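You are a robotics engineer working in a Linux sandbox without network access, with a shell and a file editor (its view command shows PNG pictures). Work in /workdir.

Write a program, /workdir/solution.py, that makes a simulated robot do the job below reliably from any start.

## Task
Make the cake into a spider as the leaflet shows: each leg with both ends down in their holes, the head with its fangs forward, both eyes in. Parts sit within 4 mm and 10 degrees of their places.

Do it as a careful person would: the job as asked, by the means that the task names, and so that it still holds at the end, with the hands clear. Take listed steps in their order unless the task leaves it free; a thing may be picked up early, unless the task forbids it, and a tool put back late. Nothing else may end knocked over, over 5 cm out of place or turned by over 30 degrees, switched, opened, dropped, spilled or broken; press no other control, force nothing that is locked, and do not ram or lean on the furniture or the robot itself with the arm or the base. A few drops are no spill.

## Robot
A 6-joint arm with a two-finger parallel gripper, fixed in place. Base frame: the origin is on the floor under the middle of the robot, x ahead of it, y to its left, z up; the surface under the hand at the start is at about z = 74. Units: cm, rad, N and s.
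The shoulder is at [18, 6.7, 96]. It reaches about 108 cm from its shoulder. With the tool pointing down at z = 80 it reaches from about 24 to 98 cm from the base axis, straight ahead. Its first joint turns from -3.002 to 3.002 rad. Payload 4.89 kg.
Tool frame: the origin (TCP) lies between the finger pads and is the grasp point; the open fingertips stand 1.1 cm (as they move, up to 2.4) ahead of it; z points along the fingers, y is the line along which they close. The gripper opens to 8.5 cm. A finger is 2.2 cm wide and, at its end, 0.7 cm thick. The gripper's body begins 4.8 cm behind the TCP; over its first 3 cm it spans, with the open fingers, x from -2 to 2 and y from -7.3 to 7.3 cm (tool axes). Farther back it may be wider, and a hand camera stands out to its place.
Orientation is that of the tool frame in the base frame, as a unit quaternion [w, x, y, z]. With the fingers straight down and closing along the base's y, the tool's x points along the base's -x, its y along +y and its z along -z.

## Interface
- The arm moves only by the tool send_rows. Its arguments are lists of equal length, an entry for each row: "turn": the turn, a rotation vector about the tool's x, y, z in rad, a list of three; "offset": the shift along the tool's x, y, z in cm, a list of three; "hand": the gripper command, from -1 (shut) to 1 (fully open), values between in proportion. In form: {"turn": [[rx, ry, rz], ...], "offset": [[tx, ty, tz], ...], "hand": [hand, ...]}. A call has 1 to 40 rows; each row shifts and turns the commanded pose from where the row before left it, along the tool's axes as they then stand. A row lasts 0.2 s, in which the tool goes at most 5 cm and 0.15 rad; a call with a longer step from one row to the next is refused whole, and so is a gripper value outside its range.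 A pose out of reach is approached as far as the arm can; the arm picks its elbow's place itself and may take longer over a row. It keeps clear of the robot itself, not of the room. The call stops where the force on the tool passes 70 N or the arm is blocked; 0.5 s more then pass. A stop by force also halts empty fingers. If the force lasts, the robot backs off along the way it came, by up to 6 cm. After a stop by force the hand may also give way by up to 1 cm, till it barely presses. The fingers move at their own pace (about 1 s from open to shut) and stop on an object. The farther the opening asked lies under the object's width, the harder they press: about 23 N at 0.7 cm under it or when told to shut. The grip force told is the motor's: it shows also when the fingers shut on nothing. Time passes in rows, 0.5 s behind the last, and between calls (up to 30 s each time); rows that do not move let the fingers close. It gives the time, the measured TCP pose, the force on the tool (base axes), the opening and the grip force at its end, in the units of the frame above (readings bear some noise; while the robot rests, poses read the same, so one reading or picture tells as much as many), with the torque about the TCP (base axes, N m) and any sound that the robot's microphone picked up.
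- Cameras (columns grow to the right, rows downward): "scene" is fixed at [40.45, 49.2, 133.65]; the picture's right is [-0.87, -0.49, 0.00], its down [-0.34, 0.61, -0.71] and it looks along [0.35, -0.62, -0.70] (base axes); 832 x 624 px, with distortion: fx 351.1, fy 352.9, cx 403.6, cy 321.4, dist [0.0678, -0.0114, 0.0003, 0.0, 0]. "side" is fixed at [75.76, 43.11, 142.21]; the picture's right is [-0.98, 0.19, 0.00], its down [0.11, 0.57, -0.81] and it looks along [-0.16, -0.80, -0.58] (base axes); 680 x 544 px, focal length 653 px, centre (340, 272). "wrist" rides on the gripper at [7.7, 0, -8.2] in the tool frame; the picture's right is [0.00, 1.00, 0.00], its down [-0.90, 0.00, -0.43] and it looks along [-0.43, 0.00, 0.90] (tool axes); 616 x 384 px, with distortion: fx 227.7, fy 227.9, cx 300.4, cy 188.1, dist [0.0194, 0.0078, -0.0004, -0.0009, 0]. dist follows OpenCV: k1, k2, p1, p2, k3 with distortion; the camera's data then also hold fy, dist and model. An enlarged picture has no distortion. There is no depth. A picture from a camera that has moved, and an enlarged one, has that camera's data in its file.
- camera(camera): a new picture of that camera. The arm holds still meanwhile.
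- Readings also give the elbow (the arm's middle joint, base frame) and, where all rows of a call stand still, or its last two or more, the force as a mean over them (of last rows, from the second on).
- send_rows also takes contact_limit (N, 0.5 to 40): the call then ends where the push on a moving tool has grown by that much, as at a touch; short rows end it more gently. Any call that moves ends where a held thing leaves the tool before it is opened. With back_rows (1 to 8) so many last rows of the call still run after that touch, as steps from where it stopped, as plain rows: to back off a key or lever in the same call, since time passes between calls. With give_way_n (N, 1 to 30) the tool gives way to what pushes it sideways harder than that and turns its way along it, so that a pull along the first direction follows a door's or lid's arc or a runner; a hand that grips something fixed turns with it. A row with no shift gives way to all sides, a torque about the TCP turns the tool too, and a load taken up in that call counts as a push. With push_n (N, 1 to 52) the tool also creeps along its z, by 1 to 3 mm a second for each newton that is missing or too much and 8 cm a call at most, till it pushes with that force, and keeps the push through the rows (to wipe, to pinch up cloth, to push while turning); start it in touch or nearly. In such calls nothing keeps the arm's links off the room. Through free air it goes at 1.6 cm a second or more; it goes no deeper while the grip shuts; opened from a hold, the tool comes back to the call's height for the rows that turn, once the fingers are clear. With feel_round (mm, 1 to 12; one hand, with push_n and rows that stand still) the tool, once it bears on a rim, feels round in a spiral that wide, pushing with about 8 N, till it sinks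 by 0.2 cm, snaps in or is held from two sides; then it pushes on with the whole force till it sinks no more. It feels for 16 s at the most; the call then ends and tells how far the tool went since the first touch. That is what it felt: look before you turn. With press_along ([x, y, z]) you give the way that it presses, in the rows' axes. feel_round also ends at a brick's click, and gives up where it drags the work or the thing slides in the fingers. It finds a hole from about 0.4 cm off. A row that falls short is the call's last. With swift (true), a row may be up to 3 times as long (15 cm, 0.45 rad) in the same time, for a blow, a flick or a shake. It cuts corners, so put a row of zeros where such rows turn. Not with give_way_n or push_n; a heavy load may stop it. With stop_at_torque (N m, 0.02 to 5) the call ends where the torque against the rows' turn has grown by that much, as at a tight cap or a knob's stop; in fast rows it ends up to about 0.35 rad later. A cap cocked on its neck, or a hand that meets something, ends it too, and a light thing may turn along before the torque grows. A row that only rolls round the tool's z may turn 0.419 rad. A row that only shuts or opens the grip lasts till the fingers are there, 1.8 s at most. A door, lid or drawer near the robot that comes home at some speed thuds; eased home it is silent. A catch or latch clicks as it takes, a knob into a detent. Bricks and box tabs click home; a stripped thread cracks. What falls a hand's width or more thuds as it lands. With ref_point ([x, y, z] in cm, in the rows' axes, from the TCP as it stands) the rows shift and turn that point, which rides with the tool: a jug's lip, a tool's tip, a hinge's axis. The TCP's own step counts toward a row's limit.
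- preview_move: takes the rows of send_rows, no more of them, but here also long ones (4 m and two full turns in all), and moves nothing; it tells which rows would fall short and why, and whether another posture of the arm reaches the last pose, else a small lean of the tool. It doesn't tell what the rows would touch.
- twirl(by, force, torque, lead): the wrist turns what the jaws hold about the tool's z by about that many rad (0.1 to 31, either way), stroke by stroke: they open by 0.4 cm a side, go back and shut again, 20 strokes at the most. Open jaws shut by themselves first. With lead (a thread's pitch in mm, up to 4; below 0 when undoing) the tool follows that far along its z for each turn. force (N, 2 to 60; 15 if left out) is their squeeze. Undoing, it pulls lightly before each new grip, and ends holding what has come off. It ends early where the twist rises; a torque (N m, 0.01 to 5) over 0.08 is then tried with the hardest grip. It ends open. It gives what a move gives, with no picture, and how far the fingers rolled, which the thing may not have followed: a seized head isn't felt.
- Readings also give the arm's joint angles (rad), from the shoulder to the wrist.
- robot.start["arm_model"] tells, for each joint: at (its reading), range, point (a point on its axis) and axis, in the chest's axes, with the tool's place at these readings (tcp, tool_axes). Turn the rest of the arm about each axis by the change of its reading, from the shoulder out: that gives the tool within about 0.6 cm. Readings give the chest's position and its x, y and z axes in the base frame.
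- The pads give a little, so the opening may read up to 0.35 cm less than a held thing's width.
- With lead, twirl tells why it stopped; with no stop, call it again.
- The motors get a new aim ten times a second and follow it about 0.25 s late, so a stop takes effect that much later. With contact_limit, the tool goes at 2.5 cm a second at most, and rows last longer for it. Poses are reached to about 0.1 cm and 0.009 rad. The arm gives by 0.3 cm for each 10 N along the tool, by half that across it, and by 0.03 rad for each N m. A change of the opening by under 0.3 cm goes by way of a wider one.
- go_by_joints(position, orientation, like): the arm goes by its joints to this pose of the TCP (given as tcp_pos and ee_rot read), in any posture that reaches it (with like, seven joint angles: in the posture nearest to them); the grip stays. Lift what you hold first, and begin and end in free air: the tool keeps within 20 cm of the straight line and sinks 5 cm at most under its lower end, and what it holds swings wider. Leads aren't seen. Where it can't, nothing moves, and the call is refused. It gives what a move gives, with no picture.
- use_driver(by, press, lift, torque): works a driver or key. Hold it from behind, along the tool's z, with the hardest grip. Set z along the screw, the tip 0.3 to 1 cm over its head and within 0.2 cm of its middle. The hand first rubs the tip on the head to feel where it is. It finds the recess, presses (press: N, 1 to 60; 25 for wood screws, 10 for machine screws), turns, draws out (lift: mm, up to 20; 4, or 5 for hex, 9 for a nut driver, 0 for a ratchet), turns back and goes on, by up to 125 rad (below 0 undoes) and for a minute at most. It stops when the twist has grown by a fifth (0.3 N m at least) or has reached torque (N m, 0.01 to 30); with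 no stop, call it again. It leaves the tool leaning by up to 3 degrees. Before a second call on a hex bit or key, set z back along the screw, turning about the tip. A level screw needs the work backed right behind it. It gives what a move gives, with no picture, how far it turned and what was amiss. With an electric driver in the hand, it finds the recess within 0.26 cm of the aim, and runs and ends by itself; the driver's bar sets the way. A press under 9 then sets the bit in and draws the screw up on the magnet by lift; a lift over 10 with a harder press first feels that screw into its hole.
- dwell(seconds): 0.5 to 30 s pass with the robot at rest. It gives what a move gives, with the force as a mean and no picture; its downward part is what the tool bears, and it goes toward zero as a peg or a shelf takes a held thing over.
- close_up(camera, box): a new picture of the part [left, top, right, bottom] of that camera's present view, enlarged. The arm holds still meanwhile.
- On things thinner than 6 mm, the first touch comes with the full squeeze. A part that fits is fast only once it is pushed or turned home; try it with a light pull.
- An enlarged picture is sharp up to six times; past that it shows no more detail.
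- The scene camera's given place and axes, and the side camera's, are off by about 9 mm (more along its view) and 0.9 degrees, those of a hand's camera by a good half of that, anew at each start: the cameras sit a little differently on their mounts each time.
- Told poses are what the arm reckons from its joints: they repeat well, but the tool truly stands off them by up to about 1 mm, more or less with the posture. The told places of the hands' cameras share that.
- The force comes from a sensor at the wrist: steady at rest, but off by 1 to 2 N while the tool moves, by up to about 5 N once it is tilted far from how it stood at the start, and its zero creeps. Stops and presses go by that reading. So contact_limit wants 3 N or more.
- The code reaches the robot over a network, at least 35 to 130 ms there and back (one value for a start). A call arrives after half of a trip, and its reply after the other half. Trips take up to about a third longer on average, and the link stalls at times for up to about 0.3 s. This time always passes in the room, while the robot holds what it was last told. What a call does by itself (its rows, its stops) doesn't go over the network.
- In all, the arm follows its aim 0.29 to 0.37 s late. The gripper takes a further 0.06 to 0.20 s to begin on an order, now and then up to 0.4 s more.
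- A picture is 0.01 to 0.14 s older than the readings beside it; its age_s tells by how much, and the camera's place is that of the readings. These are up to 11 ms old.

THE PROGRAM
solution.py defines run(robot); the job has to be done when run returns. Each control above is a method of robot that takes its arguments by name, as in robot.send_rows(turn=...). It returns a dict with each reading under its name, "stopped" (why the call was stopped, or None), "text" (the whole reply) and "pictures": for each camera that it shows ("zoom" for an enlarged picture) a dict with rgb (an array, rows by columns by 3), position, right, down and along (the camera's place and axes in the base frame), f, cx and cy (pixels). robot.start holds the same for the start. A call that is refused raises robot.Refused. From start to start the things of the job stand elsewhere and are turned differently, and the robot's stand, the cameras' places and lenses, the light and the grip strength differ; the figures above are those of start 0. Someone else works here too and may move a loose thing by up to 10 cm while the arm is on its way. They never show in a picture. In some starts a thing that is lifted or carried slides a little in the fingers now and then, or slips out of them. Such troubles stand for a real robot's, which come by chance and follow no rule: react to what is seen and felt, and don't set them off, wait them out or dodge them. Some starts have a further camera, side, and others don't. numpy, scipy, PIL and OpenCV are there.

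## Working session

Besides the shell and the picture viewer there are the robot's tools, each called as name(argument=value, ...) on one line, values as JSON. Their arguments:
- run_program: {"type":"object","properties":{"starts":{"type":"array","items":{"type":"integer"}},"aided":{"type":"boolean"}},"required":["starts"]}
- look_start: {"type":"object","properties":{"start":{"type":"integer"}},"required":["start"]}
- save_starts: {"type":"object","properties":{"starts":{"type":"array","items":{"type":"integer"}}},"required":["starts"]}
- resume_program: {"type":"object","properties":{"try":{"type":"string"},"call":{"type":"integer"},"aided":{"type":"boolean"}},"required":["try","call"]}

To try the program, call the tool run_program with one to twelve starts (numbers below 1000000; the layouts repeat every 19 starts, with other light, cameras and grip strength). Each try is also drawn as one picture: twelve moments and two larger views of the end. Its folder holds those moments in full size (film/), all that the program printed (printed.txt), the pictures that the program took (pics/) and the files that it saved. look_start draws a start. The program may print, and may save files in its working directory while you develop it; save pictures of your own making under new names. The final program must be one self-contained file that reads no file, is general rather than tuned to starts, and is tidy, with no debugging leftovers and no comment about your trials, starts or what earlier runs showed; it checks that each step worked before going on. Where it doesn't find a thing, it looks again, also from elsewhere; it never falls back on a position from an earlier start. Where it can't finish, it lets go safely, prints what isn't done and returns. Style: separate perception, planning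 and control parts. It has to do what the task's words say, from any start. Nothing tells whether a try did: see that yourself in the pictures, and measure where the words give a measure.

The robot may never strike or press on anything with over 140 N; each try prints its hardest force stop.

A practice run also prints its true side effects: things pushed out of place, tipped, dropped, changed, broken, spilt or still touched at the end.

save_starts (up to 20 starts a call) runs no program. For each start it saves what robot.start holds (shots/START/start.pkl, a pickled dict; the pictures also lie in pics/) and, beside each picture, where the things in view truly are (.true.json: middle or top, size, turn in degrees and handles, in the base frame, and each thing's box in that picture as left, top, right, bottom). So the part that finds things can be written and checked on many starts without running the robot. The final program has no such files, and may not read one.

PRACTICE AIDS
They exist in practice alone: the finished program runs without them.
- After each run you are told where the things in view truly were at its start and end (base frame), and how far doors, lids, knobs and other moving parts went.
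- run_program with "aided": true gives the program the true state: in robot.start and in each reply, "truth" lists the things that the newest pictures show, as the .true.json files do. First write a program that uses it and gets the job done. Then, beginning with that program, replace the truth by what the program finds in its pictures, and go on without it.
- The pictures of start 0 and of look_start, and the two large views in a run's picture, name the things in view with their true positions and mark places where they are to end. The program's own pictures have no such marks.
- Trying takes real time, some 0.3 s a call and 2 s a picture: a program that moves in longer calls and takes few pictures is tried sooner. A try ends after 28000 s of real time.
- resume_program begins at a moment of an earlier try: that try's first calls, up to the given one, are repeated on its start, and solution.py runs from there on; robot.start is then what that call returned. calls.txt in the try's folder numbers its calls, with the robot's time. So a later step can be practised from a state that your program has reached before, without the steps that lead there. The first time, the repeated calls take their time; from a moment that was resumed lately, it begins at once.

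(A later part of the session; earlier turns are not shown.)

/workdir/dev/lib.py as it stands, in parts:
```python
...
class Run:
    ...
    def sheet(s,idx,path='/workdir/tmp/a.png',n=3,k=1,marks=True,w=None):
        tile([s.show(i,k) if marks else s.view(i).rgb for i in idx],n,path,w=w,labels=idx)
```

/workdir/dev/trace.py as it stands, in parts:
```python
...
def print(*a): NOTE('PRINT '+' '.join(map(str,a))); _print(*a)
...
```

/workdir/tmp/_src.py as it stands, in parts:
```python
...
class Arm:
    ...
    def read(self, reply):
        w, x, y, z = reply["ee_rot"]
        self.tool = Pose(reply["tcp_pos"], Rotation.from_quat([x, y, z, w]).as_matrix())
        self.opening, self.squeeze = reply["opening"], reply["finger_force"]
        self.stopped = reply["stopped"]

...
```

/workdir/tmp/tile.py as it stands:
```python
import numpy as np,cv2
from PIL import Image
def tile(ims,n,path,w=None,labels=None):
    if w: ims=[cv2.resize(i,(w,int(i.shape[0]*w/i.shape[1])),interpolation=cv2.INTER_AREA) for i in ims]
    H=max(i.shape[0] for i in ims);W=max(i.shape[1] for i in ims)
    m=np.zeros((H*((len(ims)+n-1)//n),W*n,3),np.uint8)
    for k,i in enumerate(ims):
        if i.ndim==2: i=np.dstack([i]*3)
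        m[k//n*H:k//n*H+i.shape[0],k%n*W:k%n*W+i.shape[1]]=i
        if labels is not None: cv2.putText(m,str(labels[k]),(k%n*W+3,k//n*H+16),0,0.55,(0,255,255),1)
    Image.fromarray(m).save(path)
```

View /workdir/tmp/a.png

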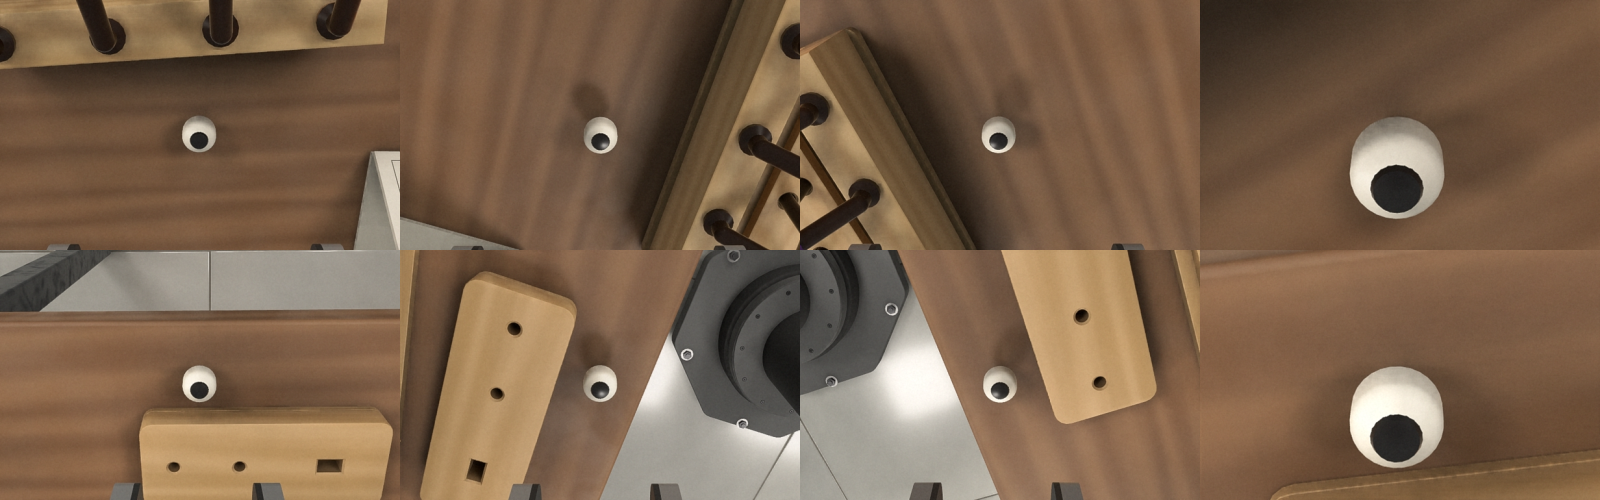

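```bash
cd /workdir; grep -n "==\|watch_part\|fit_in_hand" runs/009_start2/trace.txt | cut -c1-110 | sed -n 1,48p | awk 'NR<=4 || NR>=28'; python - <<'E'
exec(open('dev/lib.py').read())
r=Run('009_start2'); idx=[f['views'][0] for f in r.fits if f['who']=='fit_in_hand']
print(idx[:40]); r.sheet([idx[i] for i in (0,1,2,12,13,14,21,22,23)],marks=False,w=520)
E
```

```text
5:== rear left short leg t=46.4 call=26 from [ 43.1 -43.1  83.8] lean=0 clear=0.45 drop=0.0
18:== rear left short leg t=92.6 call=50 from [ 43.  -43.   83.8] lean=0 clear=0.45 drop=0.0
24:== rear left short leg t=124.2 call=67 from [ 43.  -43.1  83.8] lean=0 clear=0.45 drop=0.0
34:== rear left short leg t=163.6 call=88 from [ 36.8 -50.4  83.8] lean=0 clear=0.45 drop=0.0
159:== front right long leg t=698.5 call=331 from [84.5  6.6 84.9] lean=0 clear=0.45 drop=0.0
166:  fit fit_in_hand long leg v128 q=0.99 d=[ 0.02 -0.03 -0.  ] r=[ 0.9  0.3 -0.2]
169:  fit fit_in_hand long leg v129 q=0.87 d=[ 0.04 -0.02  0.  ] r=[-0.1 -2.2  0.1]
176:  fit fit_in_hand long leg v130 q=0.83 d=[-0.01 -0.01  0.01] r=[ 0.9 -1.9 -0.8]
178:  fit fit_in_hand long leg v131 q=0.80 d=[-0.04  0.01  0.02] r=[-0.1 -2.6 -0.5]
185:  fit fit_in_hand long leg v132 q=0.82 d=[-0.13 -0.01  0.03] r=[ 0.9 -2.2 -0.4]
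187:  fit fit_in_hand long leg v133 q=0.77 d=[-0.04  0.02  0.  ] r=[-0.2  1.6 -0.5]
194:  fit fit_in_hand long leg v134 q=0.76 d=[-0.07 -0.01  0.02] r=[ 1.  -2.7 -0.3]
196:  fit fit_in_hand long leg v135 q=0.67 d=[-0.02 -0.03  0.01] r=[-0.  -0.2 -0.4]
203:  fit fit_in_hand long leg v136 q=0.72 d=[-0.09 -0.    0.02] r=[ 1.  -0.9 -0.6]
205:  fit fit_in_hand long leg v137 q=0.72 d=[-0.    0.01  0.02] r=[ 0.2 -3.1 -0.4]
212:  fit fit_in_hand long leg v138 q=0.67 d=[-0.07 -0.03  0.03] r=[ 0.4 -2.5  0. ]
214:  fit fit_in_hand long leg v139 q=0.48 d=[-0.1   0.02  0.02] r=[ 0.6 -0.5 -0. ]
220:== front right long leg t=814.8 call=400 from [ 61.6 -13.7  86.1] lean=0 clear=0.45 drop=0.0
227:  fit fit_in_hand long leg v151 q=0.98 d=[ 0.01 -0.06  0.  ] r=[-0.1  0.1  0.4]
230:  fit fit_in_hand long leg v152 q=0.93 d=[0.02 0.03 0.01] r=[ 0.4 -2.5 -0.3]
237:  fit fit_in_hand long leg v153 q=0.82 d=[-0.02 -0.03  0.01] r=[ 0.6 -1.7 -0.8]
239:  fit fit_in_hand long leg v154 q=0.80 d=[0.05 0.01 0.01] r=[ 0.3 -3.2 -0.7]
246:  fit fit_in_hand long leg v155 q=0.78 d=[-0.15  0.01  0.03] r=[-0.1 -2.9  0.2]
248:  fit fit_in_hand long leg v156 q=0.73 d=[-0.05  0.01  0.01] r=[ 0.4 -0.5 -0.1]
255:  fit fit_in_hand long leg v157 q=0.73 d=[-0.11 -0.05  0.04] r=[ 0.4 -3.3 -0.4]
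[38, 39, 40, 42, 43, 44, 56, 57, 58, 113, 114, 115, 117, 118, 119, 124, 125, 126, 128, 129, 130, 131, 132, 133, 134, 135, 136, 137, 138, 139, 151, 152, 153, 154, 155, 156, 157, 158, 159, 160]
```

View /workdir/tmp/a.png

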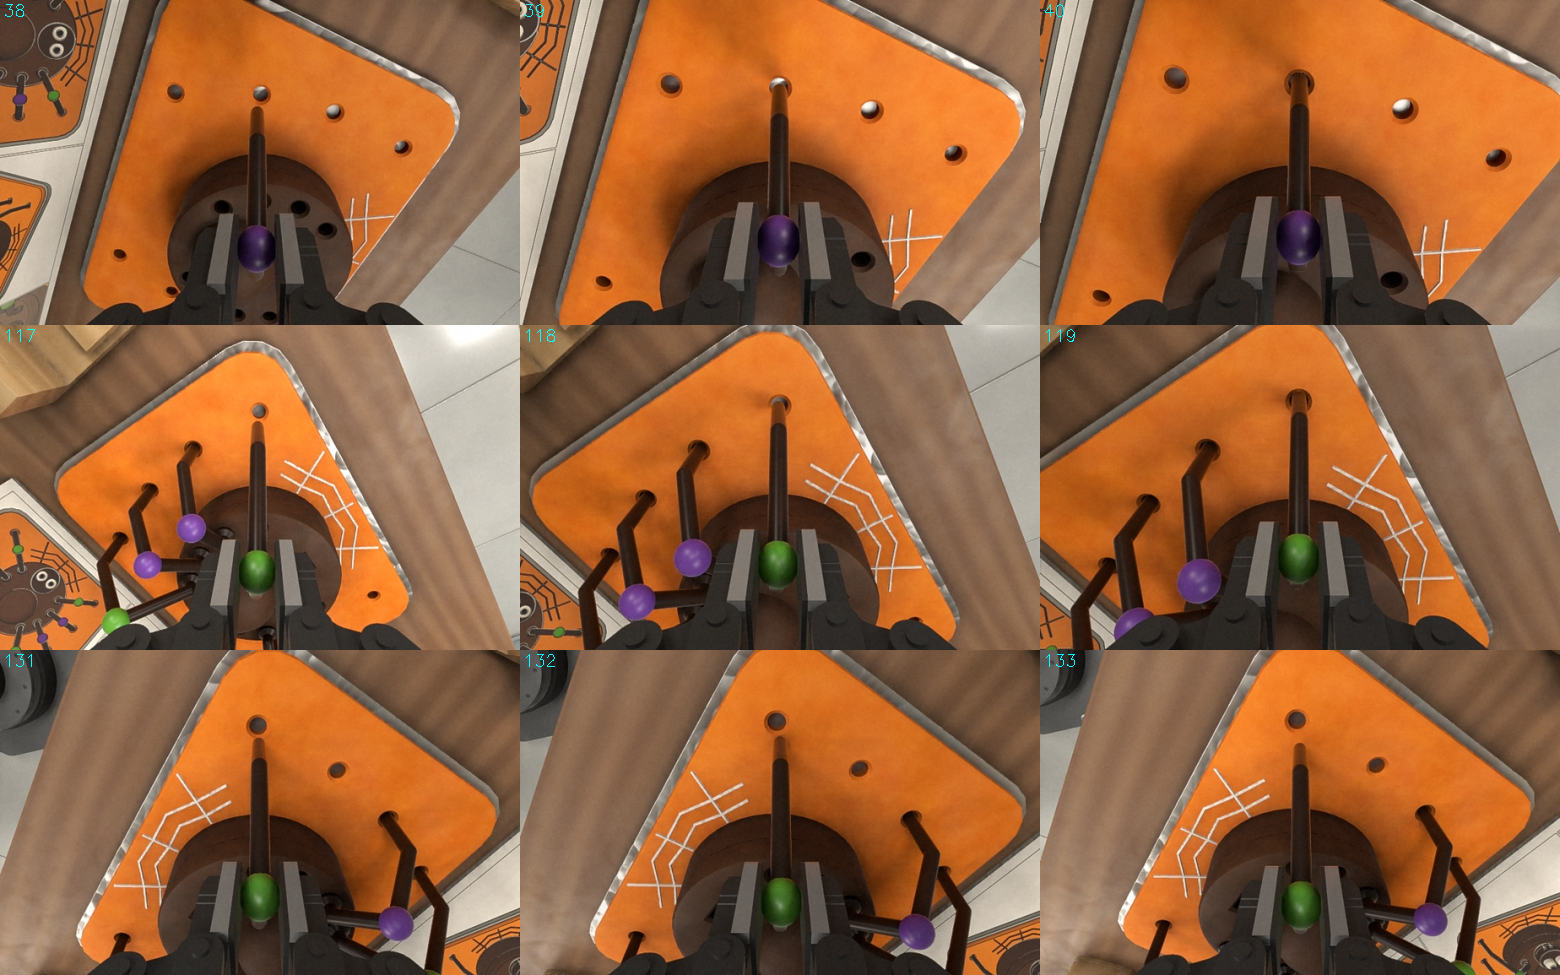

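```bash
cd /workdir; ls runs/018_start2/film; sed -n '368,378p' runs/018_start2/calls.txt | tr '\n' ';'; grep -n -i "eye" runs/009_start2/trace.txt | cut -c1-170 | grep -v survey | head -30; python - <<'E'
import sys,glob,os,numpy as np
sys.path.insert(0,'tmp')
from tile import tile
from PIL import Image
fs=sorted(glob.glob('runs/018_start2/film/*.png'))
print(Image.open(fs[0]).size)
tile([np.array(Image.open(f).convert('RGB')) for f in fs[8:12]],2,'tmp/a.png',w=700)
E
```

```text
00_0s.png
01_41s.png
02_65s.png
03_100s.png
04_140s.png
05_175s.png
06_241s.png
07_300s.png
08_418s.png
09_574s.png
10_638s.png
11_712s.png
368 535.2 s send_rows;369 536.2 s send_rows;370 537.1 s send_rows;371 538.5 s send_rows;372 539.9 s send_rows;373 540.9 s send_rows;374 541.8 s send_rows;375 542.8 s send_rows;376 543.8 s send_rows;377 544.9 s send_rows;378 546.1 s send_rows;326:PRINT left eye: no eye where it was seen
329:inspect: eye [ 46.16 -54.71  75.14] t98
330:inspect: eye [ 26.67 -35.03  76.19] t0
331:== left eye t=1216.3 call=602 from [ 26.7 -35.   76.2] lean=0 clear=0.37 drop=0.0
333:  fit confirm eye v228 q=1.00 d=[ 0.    0.03 -0.  ] r=[-0. -0.  0.]
338:  fit fit_in_hand eye v229 q=0.78 d=[0.08 0.07 0.  ] r=[-0.2 -0.1 -0. ]
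341:  fit fit_in_hand eye v230 q=0.68 d=[-0.04 -0.04  0.  ] r=[-0.  -0.4  0. ]
346:  fit fit_in_hand eye v231 q=0.88 d=[ 0.04 -0.    0.01] r=[-0. -0. -0.]
348:inspect: eye [ 46.15 -54.7   75.15] t96
349:PRINT right eye: no eye to take
352:inspect: eye [ 46.15 -54.71  75.13] t96
353:PRINT right eye: no eye to take
356:inspect: eye [ 46.16 -54.7   75.17] t97
357:PRINT right eye: no eye to take
360:inspect: eye [ 46.15 -54.72  75.14] t97
361:PRINT right eye: no eye to take
364:inspect: eye [ 46.15 -54.71  75.16] t97
365:PRINT right eye: no eye to take
366:PRINT Not done: front right short leg, front right long leg, right eye
(640, 400)
```

View /workdir/tmp/a.png

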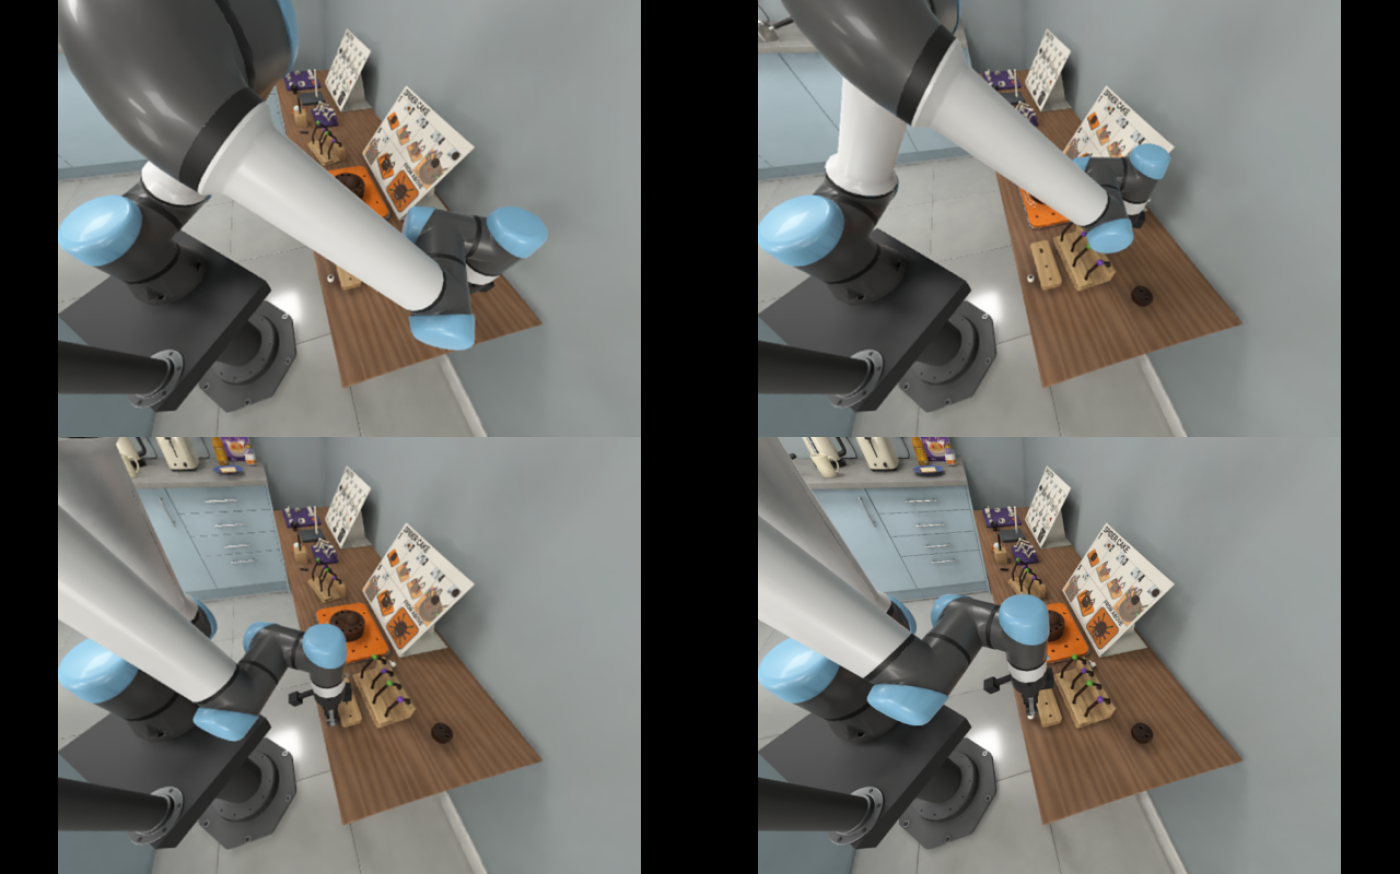

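```bash
cd /workdir; grep -n "^survey" runs/009_start2/trace.txt | sed 's/[a-z]* leg \[[^]]*\] t[0-9]*;//g' | cut -c1-200 | awk '{k=$0; sub(/^[0-9]*:/,"",k); if(k!=p) print; p=k}' | head -14; sed -n 300,330p runs/009_start2/trace.txt | grep -v "^survey" | cut -c1-150; grep -n "^==" runs/009_start2/trace.txt | cut -c1-90 | tail -12; ls runs/018_start2 runs/009_start2
```

```text
4:survey:         head [ 37.1 -63.2  76.8] t0; eye [ 49.6 -50.6  76.2] t0; eye [ 26.7 -35.   76.2] t0 stand=True
17:survey:         head [ 37.1 -63.2  76.8] t0; eye [ 49.6 -50.6  76.2] t0; eye [ 59.5 -43.9  75.6] t128 stand=True
23:survey:         head [ 37.2 -63.3  76.7] t43; eye [ 49.6 -50.6  76.2] t0; eye [ 26.7 -35.   76.2] t0 stand=True
33:survey:       head [ 37.1 -63.3  76.8] t63; eye [ 26.7 -35.1  76.2] t0; eye [ 49.6 -50.6  76.2] t0 stand=True
70:survey:       head [ 37.1 -63.2  76.8] t0; eye [ 46.1 -54.7  75.1] t98; eye [ 59.5 -44.   75.5] t111 stand=True
91:survey:      head [ 37.1 -63.2  76.8] t0; eye [ 26.7 -35.   76.2] t0; eye [ 46.1 -54.8  75.2] t101 stand=True
95:survey:      head [ 37.1 -63.2  76.8] t0; eye [ 46.1 -54.7  75.1] t96; eye [ 26.7 -35.   76.2] t0 stand=True
99:survey:      head [ 37.2 -63.3  76.8] t40; eye [ 46.1 -54.7  75.2] t99; eye [ 26.7 -35.   76.2] t0 stand=True
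103:survey:      head [ 37.1 -63.3  76.8] t63; eye [ 26.7 -35.   76.2] t0; eye [ 46.1 -54.8  75.1] t97 stand=True
107:survey:      head [ 37.1 -63.2  76.8] t0; eye [ 46.1 -54.7  75.2] t99; eye [ 59.5 -44.   75.6] t112 stand=True
218:survey:   head [ 37.1 -63.2  76.8] t0; eye [ 26.7 -35.   76.2] t0; eye [ 46.1 -54.7  75.2] t100 stand=True
288:survey:   head [ 37.1 -63.2  76.8] t0; eye [ 46.1 -54.8  75.1] t100; eye [ 26.7 -35.   76.2] t0 stand=True
292:survey:   head [ 37.1 -63.2  76.8] t0; eye [ 46.1 -54.7  75.1] t97; eye [ 59.5 -44.   75.5] t110 stand=True
296:survey:   head [ 37.1 -63.2  76.8] t0; eye [ 26.7 -35.   76.2] t0; eye [ 46.1 -54.7  75.1] t69 stand=True
inspect: head [ 37.15 -63.22  76.77] t0
== head t=1077.9 call=542 from [ 37.1 -63.2  76.8] lean=0 clear=0.45 drop=0.0
  opening 5.94 -> 6.01 sq=0.1 f=[0.2, -0.4, -0.2]
  fit confirm head v205 q=0.98 d=[0.01 0.04 0.01] r=[0. 0. 0.]
  creep(0.5, 4) left=[0.   0.01 0.08] rot=0.1 f=[0.0, -0.2, -0.2] sq=0.1
  creep(0.3, 4) left=[ 0.   -0.01 -0.05] rot=0.1 f=[0.1, 0.4, 0.0] sq=0.0
  opening 5.34 -> 5.36 sq=0.0 f=[-0.2, 0.3, 0.1]
  opening 4.56 -> 4.61 sq=2.6 f=[0.0, 0.0, 0.6]
  fit fit_in_hand head v206 q=0.87 d=[ 0.04 -0.07  0.  ] r=[-0.3  0.3  0.3]
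  fit watch_place cake board v206 q=0.94 d=[-0.01  0.    0.  ] r=[-0.  0.  0.]
  creep(0.5, 4) left=[ 0.02  0.03 -0.  ] rot=0.3 f=[0.4, 0.1, 0.0] sq=1.7
  fit fit_in_hand head v207 q=0.81 d=[-0.02  0.03 -0.02] r=[-0.1  0.   0.1]
  fit watch_place cake board v207 q=0.97 d=[-0.01  0.01 -0.  ] r=[-0.  0.  0.]
  creep(0.2, 4) left=[ 0.    0.01 -0.  ] rot=0.4 f=[0.4, 0.4, -0.5] sq=2.0
  creep(0.2, 3.0) left=[-0.06 -0.02  0.07] rot=0.3 f=[-0.1, -0.2, 0.3] sq=1.6
  fit fit_in_hand head v208 q=0.69 d=[ 0.03 -0.03  0.  ] r=[-0.2 -0.   0.1]
  opening 5.94 -> 5.96 sq=0.0 f=[-0.1, 0.5, 0.1]
  fit review cake board v209 q=0.81 d=[ 0.01  0.01 -0.01] r=[ 0.  0. -0.]
  fit review short leg v209 q=0.91 d=[-0.08  0.01 -0.  ] r=[-0.  -0.5  0.3]
  fit review short leg v209 q=0.84 d=[-0.06  0.01  0.06] r=[-0.2  0.9  0.5]
  fit review short leg v209 q=0.90 d=[-0.07  0.01 -0.01] r=[ 0.1 -0.3 -0.3]
  fit review long leg v209 q=0.90 d=[-0.08  0.01 -0.06] r=[-0.1 -0.1  0.1]
  fit review long leg v209 q=0.96 d=[-0.09 -0.   -0.  ] r=[-0.1 -0.   0. ]
  fit review long leg v209 q=0.90 d=[-0.07  0.01 -0.05] r=[0.1 0.  0. ]
  fit review head v209 q=0.64 d=[-0.01  0.02 -0.03] r=[-0.3  0.7  0.2]
PRINT left eye: no eye where it was seen
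  fit spot_stand topper stand v215 q=1.00 d=[-0.17  0.03  0.01] r=[0.  0.  0.9]
inspect: eye [ 46.16 -54.71  75.14] t98
inspect: eye [ 26.67 -35.03  76.19] t0
18:== rear left short leg t=92.6 call=50 from [ 43.  -43.   83.8] lean=0 clear=0.45 drop=0
24:== rear left short leg t=124.2 call=67 from [ 43.  -43.1  83.8] lean=0 clear=0.45 drop=
34:== rear left short leg t=163.6 call=88 from [ 36.8 -50.4  83.8] lean=0 clear=0.45 drop=
51:== front left short leg t=200.5 call=105 from [77.4 -6.  83.8] lean=0 clear=0.41 drop=0
72:== rear right short leg t=279.1 call=143 from [82.6  2.1 83.8] lean=0 clear=0.45 drop=0
109:== rear left long leg t=572.8 call=276 from [ 46.3 -38.1  84.9] lean=0 clear=0.45 drop
126:== front left long leg t=608.5 call=292 from [ 39.3 -46.1  84.9] lean=0 clear=0.45 dro
143:== rear right long leg t=661.4 call=315 from [79.2 -1.4 84.9] lean=0 clear=0.45 drop=0
159:== front right long leg t=698.5 call=331 from [84.5  6.6 84.9] lean=0 clear=0.45 drop=
220:== front right long leg t=814.8 call=400 from [ 61.6 -13.7  86.1] lean=0 clear=0.45 dr
302:== head t=1077.9 call=542 from [ 37.1 -63.2  76.8] lean=0 clear=0.45 drop=0.0
331:== left eye t=1216.3 call=602 from [ 26.7 -35.   76.2] lean=0 clear=0.37 drop=0.0
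runs/009_start2:
calls.txt
film
film.png
log.pkl
pics
printed.txt
solution.py
trace.txt

runs/018_start2:
calls.txt
film
film.png
grip.txt
pics
printed.txt
solution.py
```

```bash
cd /workdir; grep -h "STOP" runs/009_start*/trace.txt | cut -c1-130 | sed 's/call [0-9]* //; s/row [0-9]*//; s/ f=.*//' | sort | uniq -c | sort -rn | head; cat dev/t_plan.py
```

```text
     23   STOP stopped in : the force on the tool changed by as much as was asked; the commanded pos
      8   STOP stopped in : the force on the tool changed by as much as was asked; the commanded po
      3   STOP stopped in : the held thing left the tool; the commanded pose is now the measured one
exec(open('/workdir/dev/lib.py').read())
rec=pickle.load(open('tmp/rec.pkl','rb'))
for s in sorted(DATA):
    V,T,m,b=load(s); vs=V['board'][:1]+V['survey']; K=Kinematics(pickle.load(open(f'shots/{s}/start.pkl','rb')))
    tg=[v.pose.p+v.ray(v.size/2)*(78-v.pose.p[2])/v.ray(v.size/2)[2] for v in vs]
    sc=Scene(b); t0=time.time(); sc.take_stock(vs,tg,[]); out=[f'{len(sc.loose)} {len(sc.blocks)} {sc.stand is not None} {time.time()-t0:.1f}s']
    for (s2,k),pr in rec.items():
        if s2==s:
            p=min([p for p in sc.loose],key=lambda p:norm(p.pose.p-pr[0])); p.pose=Pose(*pr)
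    for seat in sc.seats:
        part=max([p for p in sc.loose if p.shape is seat.shape],key=lambda p:round(p.pose.tilt,0)-norm(p.pose.p-sc.place(seat).p)/100); t0=time.time()
        tr=plan_transfer(K,sc,part,sc.place(seat)); dt=time.time()-t0
        if tr is None: out.append('NONE')
        else:
            a=part.pose@tr.hold.tool; c=sc.place(seat)@tr.spin@tr.hold.tool; d=lambda t:round(np.degrees(angle_between(t.R[:,2],-Z)))
            out.append(f"{d(a)}/{d(c)}"+(f"h{np.degrees(c.heading-b.pose.heading)%360:.0f}" if seat.shape in(HEAD,EYE) else '')+f":{tr.clearance:.2f}c{tr.hold.cost:.1f}"+(f'({dt:.1f}s)' if dt>.5 else ''))
        sc.loose.remove(part); part.pose=sc.place(seat); sc.fitted[seat.label]=part
    print(s,*out)
```

```bash
cd /workdir && ls -la . src dev && cat build.sh && cat src/00_geometry.py src/10_shapes.py
```

```text
.:
total 112
drwxr-xr-x 10 agent agent  4096 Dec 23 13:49 .
drwxr-xr-x 22 root  root   4096 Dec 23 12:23 ..
drwxr-xr-x  2 agent agent  4096 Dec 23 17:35 __pycache__
-rwxr-xr-x  1 agent agent   110 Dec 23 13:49 build.sh
drwxr-xr-x  2 agent agent  4096 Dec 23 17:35 dev
drwxr-xr-x  2 agent agent  4096 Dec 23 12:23 pics
drwxr-xr-x 45 agent agent  4096 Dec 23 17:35 runs
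drwxr-xr-x 21 agent agent  4096 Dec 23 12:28 shots
-rw-r--r--  1 agent agent 68587 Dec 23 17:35 solution.py
drwxr-xr-x  2 agent agent  4096 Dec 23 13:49 src
drwxr-xr-x  3 agent agent  4096 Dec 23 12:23 start0
drwxr-xr-x  2 agent agent  4096 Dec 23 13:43 tmp

dev:
total 124
drwxr-xr-x  2 agent agent 4096 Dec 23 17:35 .
drwxr-xr-x 10 agent agent 4096 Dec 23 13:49 ..
-rw-r--r--  1 agent agent  684 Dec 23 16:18 a_gap.py
-rw-r--r--  1 agent agent  832 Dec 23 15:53 a_grip.py
-rw-r--r--  1 agent agent  470 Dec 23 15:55 a_grip2.py
-rw-r--r--  1 agent agent  513 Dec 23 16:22 a_grip6.py
-rw-r--r--  1 agent agent  593 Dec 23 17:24 a_grip7.py
-rw-r--r--  1 agent agent 1074 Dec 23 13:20 d_board.py
-rw-r--r--  1 agent agent 3373 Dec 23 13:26 d_head.py
-rw-r--r--  1 agent agent 1618 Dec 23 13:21 d_leg.py
-rw-r--r--  1 agent agent 1002 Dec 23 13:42 d_plan.py
-rw-r--r--  1 agent agent 2242 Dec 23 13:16 gather.py
-rw-r--r--  1 agent agent 5656 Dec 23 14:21 lib.py
-rw-r--r--  1 agent agent  583 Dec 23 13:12 t_board.py
-rw-r--r--  1 agent agent  866 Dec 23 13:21 t_cal.py
-rw-r--r--  1 agent agent 1101 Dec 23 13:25 t_find.py
-rw-r--r--  1 agent agent  420 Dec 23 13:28 t_leg.py
-rw-r--r--  1 agent agent 1335 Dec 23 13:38 t_plan.py
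-rw-r--r--  1 agent agent 1156 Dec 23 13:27 t_rec.py
-rw-r--r--  1 agent agent  662 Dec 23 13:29 t_stand.py
-rw-r--r--  1 agent agent  995 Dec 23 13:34 t_sur.py
-rw-r--r--  1 agent agent 3657 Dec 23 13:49 trace.py
-rw-r--r--  1 agent agent 1867 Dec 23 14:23 x_grip.py
-rw-r--r--  1 agent agent 1395 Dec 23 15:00 x_grip2.py
-rw-r--r--  1 agent agent 1171 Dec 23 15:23 x_grip3.py
-rw-r--r--  1 agent agent 1881 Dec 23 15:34 x_grip4.py
-rw-r--r--  1 agent agent 1630 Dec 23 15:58 x_grip5.py
-rw-r--r--  1 agent agent 2791 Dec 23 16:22 x_grip6.py
-rw-r--r--  1 agent agent 1883 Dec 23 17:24 x_grip7.py
-rw-r--r--  1 agent agent 2118 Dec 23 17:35 x_grip8.py

src:
total 92
drwxr-xr-x  2 agent agent  4096 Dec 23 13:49 .
drwxr-xr-x 10 agent agent  4096 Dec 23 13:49 ..
-rw-r--r--  1 agent agent  4887 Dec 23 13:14 00_geometry.py
-rw-r--r--  1 agent agent 10409 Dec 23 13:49 10_shapes.py
-rw-r--r--  1 agent agent  9435 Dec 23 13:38 20_view.py
-rw-r--r--  1 agent agent  7040 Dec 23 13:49 30_find.py
-rw-r--r--  1 agent agent  5945 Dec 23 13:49 35_scene.py
-rw-r--r--  1 agent agent  3818 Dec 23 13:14 40_kinematics.py
-rw-r--r--  1 agent agent  6332 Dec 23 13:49 45_plan.py
-rw-r--r--  1 agent agent  4457 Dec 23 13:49 60_control.py
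-rw-r--r--  1 agent agent  6535 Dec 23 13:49 65_lookout.py
-rw-r--r--  1 agent agent  7611 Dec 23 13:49 70_job.py
#!/bin/sh
cd /workdir; cat src/*.py "$@" > solution.py; python -m py_compile solution.py && wc -l solution.py
"""Makes the cake into the spider of the leaflet: eight legs, a head, two eyes.

Lengths are in cm, angles in rad, forces in N. The parts of this file are
geometry, the shapes of the things, perception, planning, control and the job.
"""
from collections import namedtuple
from itertools import combinations, product

import cv2
import numpy as np
from scipy.ndimage import gaussian_filter1d
from scipy.spatial.transform import Rotation

# =============================================================================
# Geometry
# =============================================================================

X, Y, Z = np.eye(3)


def norm(v):
    return np.linalg.norm(v, axis=-1)


def unit(v):
    return v / np.maximum(norm(v), 1e-9)[..., None]


def turn(rotation_vector):
    return cv2.Rodrigues(np.array(rotation_vector, float))[0]


def turn_vector(matrix):
    return cv2.Rodrigues(np.array(matrix, float))[0].ravel()


def bearing(angle):
    """Level unit vector(s) with this heading."""
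    return np.stack([np.cos(angle), np.sin(angle), np.zeros_like(angle)], axis=-1)


def axes_round(z, x=(0.31, 0.93, 0.17)):
    """Rotation matrix with this z axis and its x axis as near as can be to x."""
    z = unit(np.asarray(z, float))
    y = unit(np.cross(z, x))
    return np.column_stack([np.cross(y, z), y, z])


def angle_between(a, b):
    return np.arccos(np.clip(np.dot(unit(a), unit(b)), -1, 1))


class Pose:
    """A position p and a rotation R. `a @ b` chains poses or maps points."""

    def __init__(self, p=(0, 0, 0), R=np.eye(3)):
        self.p = np.array(p, float)
        self.R = np.array(R, float)

    @staticmethod
    def upright(p, heading):
        return Pose(p, turn(heading * Z))

    def __matmul__(self, other):
        if isinstance(other, Pose):
            return Pose(self @ other.p, self.R @ other.R)
        return np.asarray(other, float) @ self.R.T + self.p

    def inverse(self):
        return Pose(-self.p @ self.R, self.R.T)

    def shifted(self, shift):
        return Pose(self.p + shift, self.R)

    def nudged(self, step):
        """The pose after a shift and a turn (six numbers) in its own axes."""
        return self @ Pose(step[:3], turn(step[3:]))

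    def step_to(self, other):
        """The six numbers that nudge this pose onto the other."""
        change = self.inverse() @ other
        return np.concatenate([change.p, turn_vector(change.R)])

    @property
    def heading(self):
        return np.arctan2(self.R[1, 0], self.R[0, 0])

    @property
    def tilt(self):
        return angle_between(self.R[:, 2], Z)


# A box of these half sizes, grown by `radius` sideways and by `fillet` all round.
Solid = namedtuple("Solid", "pose half radius fillet", defaults=(0.0, 0.0))


def box(low, high):
    low, high = np.array(low, float), np.array(high, float)
    return Solid(Pose((low + high) / 2), np.abs(high - low) / 2)


def cylinder(radius, bottom, top):
    return Solid(Pose((bottom + top) / 2 * Z), (top - bottom) / 2 * Z, radius)


def ball(centre, radius):
    return Solid(Pose(centre), np.zeros(3), 0.0, radius)


def rod(a, b, radius):
    return Solid(Pose((a + b) / 2, axes_round(b - a)), norm(b - a) / 2 * Z, 0.0, radius)


def moved(pose, solids):
    return [solid._replace(pose=pose @ solid.pose) for solid in solids]


class Space:
    """Tells how far points are from a set of solids."""

    def __init__(self, solids):
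        solids = list(solids) or [ball(-1e4 * Z, 0.0)]
        self.axes = np.hstack([s.pose.R for s in solids])
        self.origins = np.hstack([s.pose.p @ s.pose.R for s in solids])
        self.half = np.array([s.half for s in solids])
        self.radius = np.array([s.radius for s in solids])
        self.fillet = np.array([s.fillet for s in solids])

    def distance(self, points):
        local = (points @ self.axes - self.origins).reshape(len(points), len(self.half), 3)
        out = np.abs(local) - self.half
        across = np.hypot(np.maximum(out[..., 0], 0), np.maximum(out[..., 1], 0))
        across += np.minimum(np.maximum(out[..., 0], out[..., 1]), 0) - self.radius
        apart = np.hypot(np.maximum(across, 0), np.maximum(out[..., 2], 0))
        return (apart + np.minimum(np.maximum(across, out[..., 2]), 0) - self.fillet).min(axis=1)

    def hides(self, points, eye):
        """Which of the points lie behind a solid, seen from the eye."""
        ways, ranges = unit(eye - points), norm(eye - points)
        gone = np.full(len(points), 0.5)
        hidden = np.zeros(len(points), bool)
        for _ in range(20):
            going = np.flatnonzero(~hidden & (gone < np.minimum(ranges, 20)))
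            if not len(going):
                break
            free = self.distance(points[going] + gone[going, None] * ways[going])
            hidden[going] = free < 0
            gone[going] += np.maximum(free, 0.3)
        return hidden


# =============================================================================
# Shapes: what the things measure, and how they look to a camera at `eye`
# =============================================================================

TABLE_HEIGHT = 74.0

# Edge points with outward normals, the colour that falls off along the normals,
# and the widest search in which the edge is not mistaken for a neighbour.
Edge = namedtuple("Edge", "points normals colour reach", defaults=(np.inf,))

# A small spot of some colour, seen from the side that it faces (0: from all sides).
Mark = namedtuple("Mark", "point facing colour")


def spaced(count):
    return (np.arange(count) + 0.5) / count


def crease(points, tangents, outward, eye):
    normals = unit(np.cross(points - eye, tangents))
    return points, normals * np.sign(np.sum(normals * outward, axis=1))[:, None]


def rim(centre, radius, count, eye):
    """A level circle."""
    outward = bearing(2 * np.pi * spaced(count))
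    return crease(centre + radius * outward, np.cross(Z, outward), outward, eye)


def oblong(centre, half_x, half_y, corner, gap, eye):
    """The straight stretches of a level rectangle, a point every `gap`."""
    points, outward = [], []
    for out, near, far in ((X, half_x, half_y), (-X, half_x, half_y),
                           (Y, half_y, half_x), (-Y, half_y, half_x)):
        steps = (2 * spaced(int(2 * (far - corner) / gap) + 1) - 1) * (far - corner)
        points += [centre + near * out + step * np.cross(Z, out) for step in steps]
        outward += [out] * len(steps)
    return crease(np.array(points), np.cross(Z, outward), np.array(outward), eye)


def far_side(points, normals, eye):
    """Those points of a solid's top edge that stand out against the background."""
    keep = np.sum((normals * (eye - points))[:, :2], axis=1) < 0
    return points[keep], normals[keep]


def rod_sides(a, b, radius, count, eye):
    along = unit(b - a)
    toward = eye - a - along * np.dot(eye - a, along)
    sine = min(radius / norm(toward), 1.0)
    side = np.sqrt(1 - sine ** 2) * np.cross(along, unit(toward))
    normals = np.repeat([sine * unit(toward) + side, sine * unit(toward) - side], count, axis=0)
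    return a + np.tile(spaced(count), 2)[:, None] * (b - a) + radius * normals, normals


def ball_outline(centre, radius, count, eye):
    sine = radius / norm(eye - centre)
    normals = np.sqrt(1 - sine ** 2) * bearing(2 * np.pi * spaced(count)) + sine * Z
    normals = normals @ axes_round(eye - centre).T
    return centre + radius * normals, normals


def lathe_outline(profile, count, eye):
    """The outline of a convex body turned about z from (radius, height) pairs."""
    body = np.vstack([r * bearing(2 * np.pi * spaced(72)) + z * Z for r, z in profile])
    axes = axes_round(-eye)
    seen = (body - eye) @ axes
    flat = seen / seen[:, 2:]
    hull = cv2.convexHull(np.float32(100 * flat[:, :2]), returnPoints=False).ravel()
    corners = body[np.append(hull, hull[0])]
    lengths = np.append(0, np.cumsum(norm(np.diff(flat[np.append(hull, hull[0])], axis=0))))
    at = spaced(count) * lengths[-1]
    points = np.column_stack([np.interp(at, lengths, column) for column in corners.T])
    tangents = np.diff(corners, axis=0)[np.searchsorted(lengths, at) - 1]
    return crease(points, tangents, points - unit(eye) * (points @ unit(eye))[:, None], eye)


class BoardShape:
    """The cake on its board. Origin: the middle of the cake's top; x points forward."""
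    name = "cake board"
    height = 6.2
    slab_middle = np.array([-1.2, 0.0, -4.5])
    slab_half = (10.92, 14.93)
    slot = np.array([4.0, 0.0, 0.0])
    hip_radius = 5.3
    leg_headings = {"short leg": np.radians([114, 86, -114, -86]),
                    "long leg": np.radians([142, 58, -142, -58])}
    solids = [cylinder(6.5, -4.4, 0.0), ball((-2.2, 0, -0.5), 3.1),
              Solid(Pose((-1.2, 0, -5.4)), np.array([8.0, 12.0, 0.8]), 3.0)]

    def edges(self, eye):
        slab = oblong(self.slab_middle, *self.slab_half, 3.0, 1.0, eye)
        edges = [Edge(*far_side(*slab, eye), "orange"),
                 Edge(*far_side(*rim(-0.12 * Z, 6.54, 80, eye), eye), "dark"),
                 Edge(*oblong(self.slot - 0.09 * Z, 0.46, 0.74, 0.15, 0.2, eye), "dark", 0.3)]
        for leg in (SHORT_LEG, LONG_LEG):
            for out in bearing(self.leg_headings[leg.name]):
                hip, foot = self.hip_radius * out, (self.hip_radius + leg.span) * out
                edges += [Edge(*rim(hip - 0.09 * Z, 0.51, 10, eye), "dark", 0.3),
                          Edge(*rim(foot - 4.6 * Z, 0.49, 10, eye), "dull", 0.5)]
        return edges


class LegShape:
    """An arch from hip to foot. Origin: the knee ball; x points to the foot's side."""
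    radius = 0.83
    thickness = 0.415
    peg = 1.1

    def __init__(self, name, colour, span, knee_out, knee_up):
        self.name, self.colour, self.span = name, colour, span
        self.standing = BoardShape.height + knee_up
        self.hip = np.array([-knee_out, 0.0, -knee_up])
        self.elbow = self.hip + 1.37 * Z
        self.ankle = self.hip + span * X - 0.7 * Z
        self.foot = self.hip + span * X - 5.4 * Z
        self.tips = np.array([self.hip - self.peg * Z, self.foot])
        self.bones = [(self.tips[0] + 0.4 * Z, self.elbow), (self.elbow, 0 * Z),
                      (0 * Z, self.ankle), (self.ankle, self.foot + 0.4 * Z)]
        self.solids = [ball(0 * Z, self.radius), *(rod(a, b, self.thickness) for a, b in self.bones),
                       *moved(Pose(self.hip), [cylinder(0.78, 0.0, 0.4)])]
        self.marks = [Mark(a + share * (b - a), 0 * Z, "dark") for a, b in self.bones
                      for share in spaced(int(norm(b - a))) if norm(a + share * (b - a)) > 1.2]

    def edges(self, eye):
        def sides(a, b, skip_a, skip_b, count):
            way = unit(b - a)
            return Edge(*rod_sides(a + skip_a * way, b - skip_b * way, self.thickness, count, eye), "dark")
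        return [Edge(*ball_outline(0 * Z, self.radius, 28, eye), self.colour),
                sides(self.elbow, 0 * Z, 0.3, 1.0, 10),
                sides(0 * Z, self.ankle, 1.0, 0.2, 14),
                sides(self.ankle, self.foot, 0.2, 0.3, 10), self.toe(eye)]

    def toe(self, eye):
        """The end of the foot, on the side toward the camera."""
        way = eye - self.foot
        outward = bearing(np.arctan2(way[1], way[0]) + np.linspace(-0.7, 0.7, 14))
        points = self.foot + 0.15 * Z + 0.4 * outward
        return Edge(*crease(points, np.cross(Z, outward), outward - Z, eye), "black")


class HeadShape:
    """A disc on a flat peg. Origin: the middle of the disc; x points to the fangs."""
    name, colour, radius = "head", "dark", 2.47
    bottom, peg, standing = -1.2, 1.5, 2.7
    profile = [(1.75, -1.2), (2.465, -0.73), (2.465, 0.95), (2.42, 1.1)]
    sockets = np.array([[0.2, 1.15, 1.1], [0.2, -1.15, 1.1]])
    fangs = 2.52 * bearing(np.array([0.25, -0.25])) + 0.1 * Z
    tips = np.array([[0.0, 0.0, -2.7]])
    solids = [cylinder(2.46, -0.73, 1.05), cylinder(1.7, -1.2, 0), box((-0.4, -0.65, -2.7), (0.4, 0.65, 0))]
    marks = [*(Mark(socket, Z, "dark") for socket in sockets),
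             *(Mark(fang, unit(fang), "white") for fang in fangs), Mark(-2.2 * Z, -Z, "white")]

    def edges(self, eye):
        edges = [Edge(*lathe_outline(self.profile, 60, eye), "dark")]
        for socket in self.sockets:
            if unit(eye - socket)[2] > 0.45:
                edges.append(Edge(*rim(socket - 0.04 * Z, 0.355, 14, eye), "black", 0.3))
        for fang in self.fangs:
            if unit(eye - fang) @ unit(fang) > 0.1:
                outward = np.repeat([np.cross(Z, unit(fang)), np.cross(unit(fang), Z)], 4, axis=0)
                slopes = Z + 0.28 * outward
                points = fang + 0.235 * outward + np.tile([-0.4, -0.2, 0.0, 0.2], 2)[:, None] * slopes
                edges.append(Edge(*crease(points, slopes, outward, eye), "white", 0.3))
        return edges


class EyeShape:
    """A bead on a thin peg. Origin: the middle of the bead; z points to the pupil."""
    name, colour, radius = "eye", "white", 0.95
    bottom, peg, standing = -0.92, 1.2, 2.12
    profile = [(0.63, -0.75), (0.95, -0.44), (0.95, 0.4), (0.85, 0.63), (0.6, 0.88)]
    tips = np.array([[0.0, 0.0, -2.1]])
    solids = [Solid(Pose(), 0.28 * Z, 0.42, 0.5), cylinder(0.3, -2.1, 0)]
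    marks = [Mark(0.92 * Z, Z, "dark"), Mark(-1.5 * Z, -0.3 * Z, "white")]

    def edges(self, eye):
        edges = [Edge(*lathe_outline(self.profile, 36, eye), "white"),
                 Edge(*rod_sides(-1.8 * Z, -1.0 * Z, 0.3, 5, eye), "white", 0.5)]
        if unit(eye)[2] > 0.5:
            edges.append(Edge(*rim(0.92 * Z, 0.5, 20, eye), "dark", 0.5))
        return edges


class StandShape:
    """The wooden topper stand. Origin: the middle of its top."""
    name, height, half = "topper stand", 2.3, (3.0, 7.5)
    solids = [Solid(Pose(-1.15 * Z), np.array([2.0, 6.5, 1.15]), 1.0)]

    def edges(self, eye):
        return [Edge(*far_side(*oblong(0 * Z, *self.half, 1.0, 0.4, eye), eye), "wood")]


class BlockShape:
    """One leg's stretch of a drying block. Origin: its hip hole; x points to the foot hole."""
    name = "drying block"
    solids = [box((-1.6, -2.4, -6.2), (1.6, 2.4, 0.0)), box((1.6, -2.4, -6.2), (9.0, 2.4, -4.4)),
              box((9.0, -2.4, -6.2), (9.6, 2.4, -5.3))]


BOARD, HEAD, EYE, STAND, BLOCK = BoardShape(), HeadShape(), EyeShape(), StandShape(), BlockShape()
SHORT_LEG = LegShape("short leg", "purple", 5.7, 3.17, 3.52)
LONG_LEG = LegShape("long leg", "green", 7.3, 4.05, 4.62)


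def fingertip(opening):
    """How far the fingertips stand ahead of the TCP."""
    return np.sqrt(5.75 ** 2 - (opening / 2 - 0.55) ** 2) - 3.3


def finger_boxes(opening):
    """The fingers and their linkage, in the tool frame."""
    tip, half = fingertip(opening), opening / 2
    span = max(half + 3.2, 6.4)
    boxes = [box((-2, -span, -9.5), (2, span, tip - 6))]
    for near, far, thick, wide in ((0, 0.6, 0.9, 1.1), (0.6, 3.6, 1.45, 1.1), (3.6, 6, 3.2, 1.95)):
        boxes += [box((-wide, side * half, tip - far), (wide, side * (half + thick), tip - near))
                  for side in (1, -1)]
    return boxes


HAND_BOXES = [box((-3.8, -3.8, -20), (3.8, 3.8, -6.5)), box((3.8, -1.4, -11.5), (10, 1.4, -7.4)),
              box((-6, -1.5, -13), (-3.8, 1.5, -7.5))]
```

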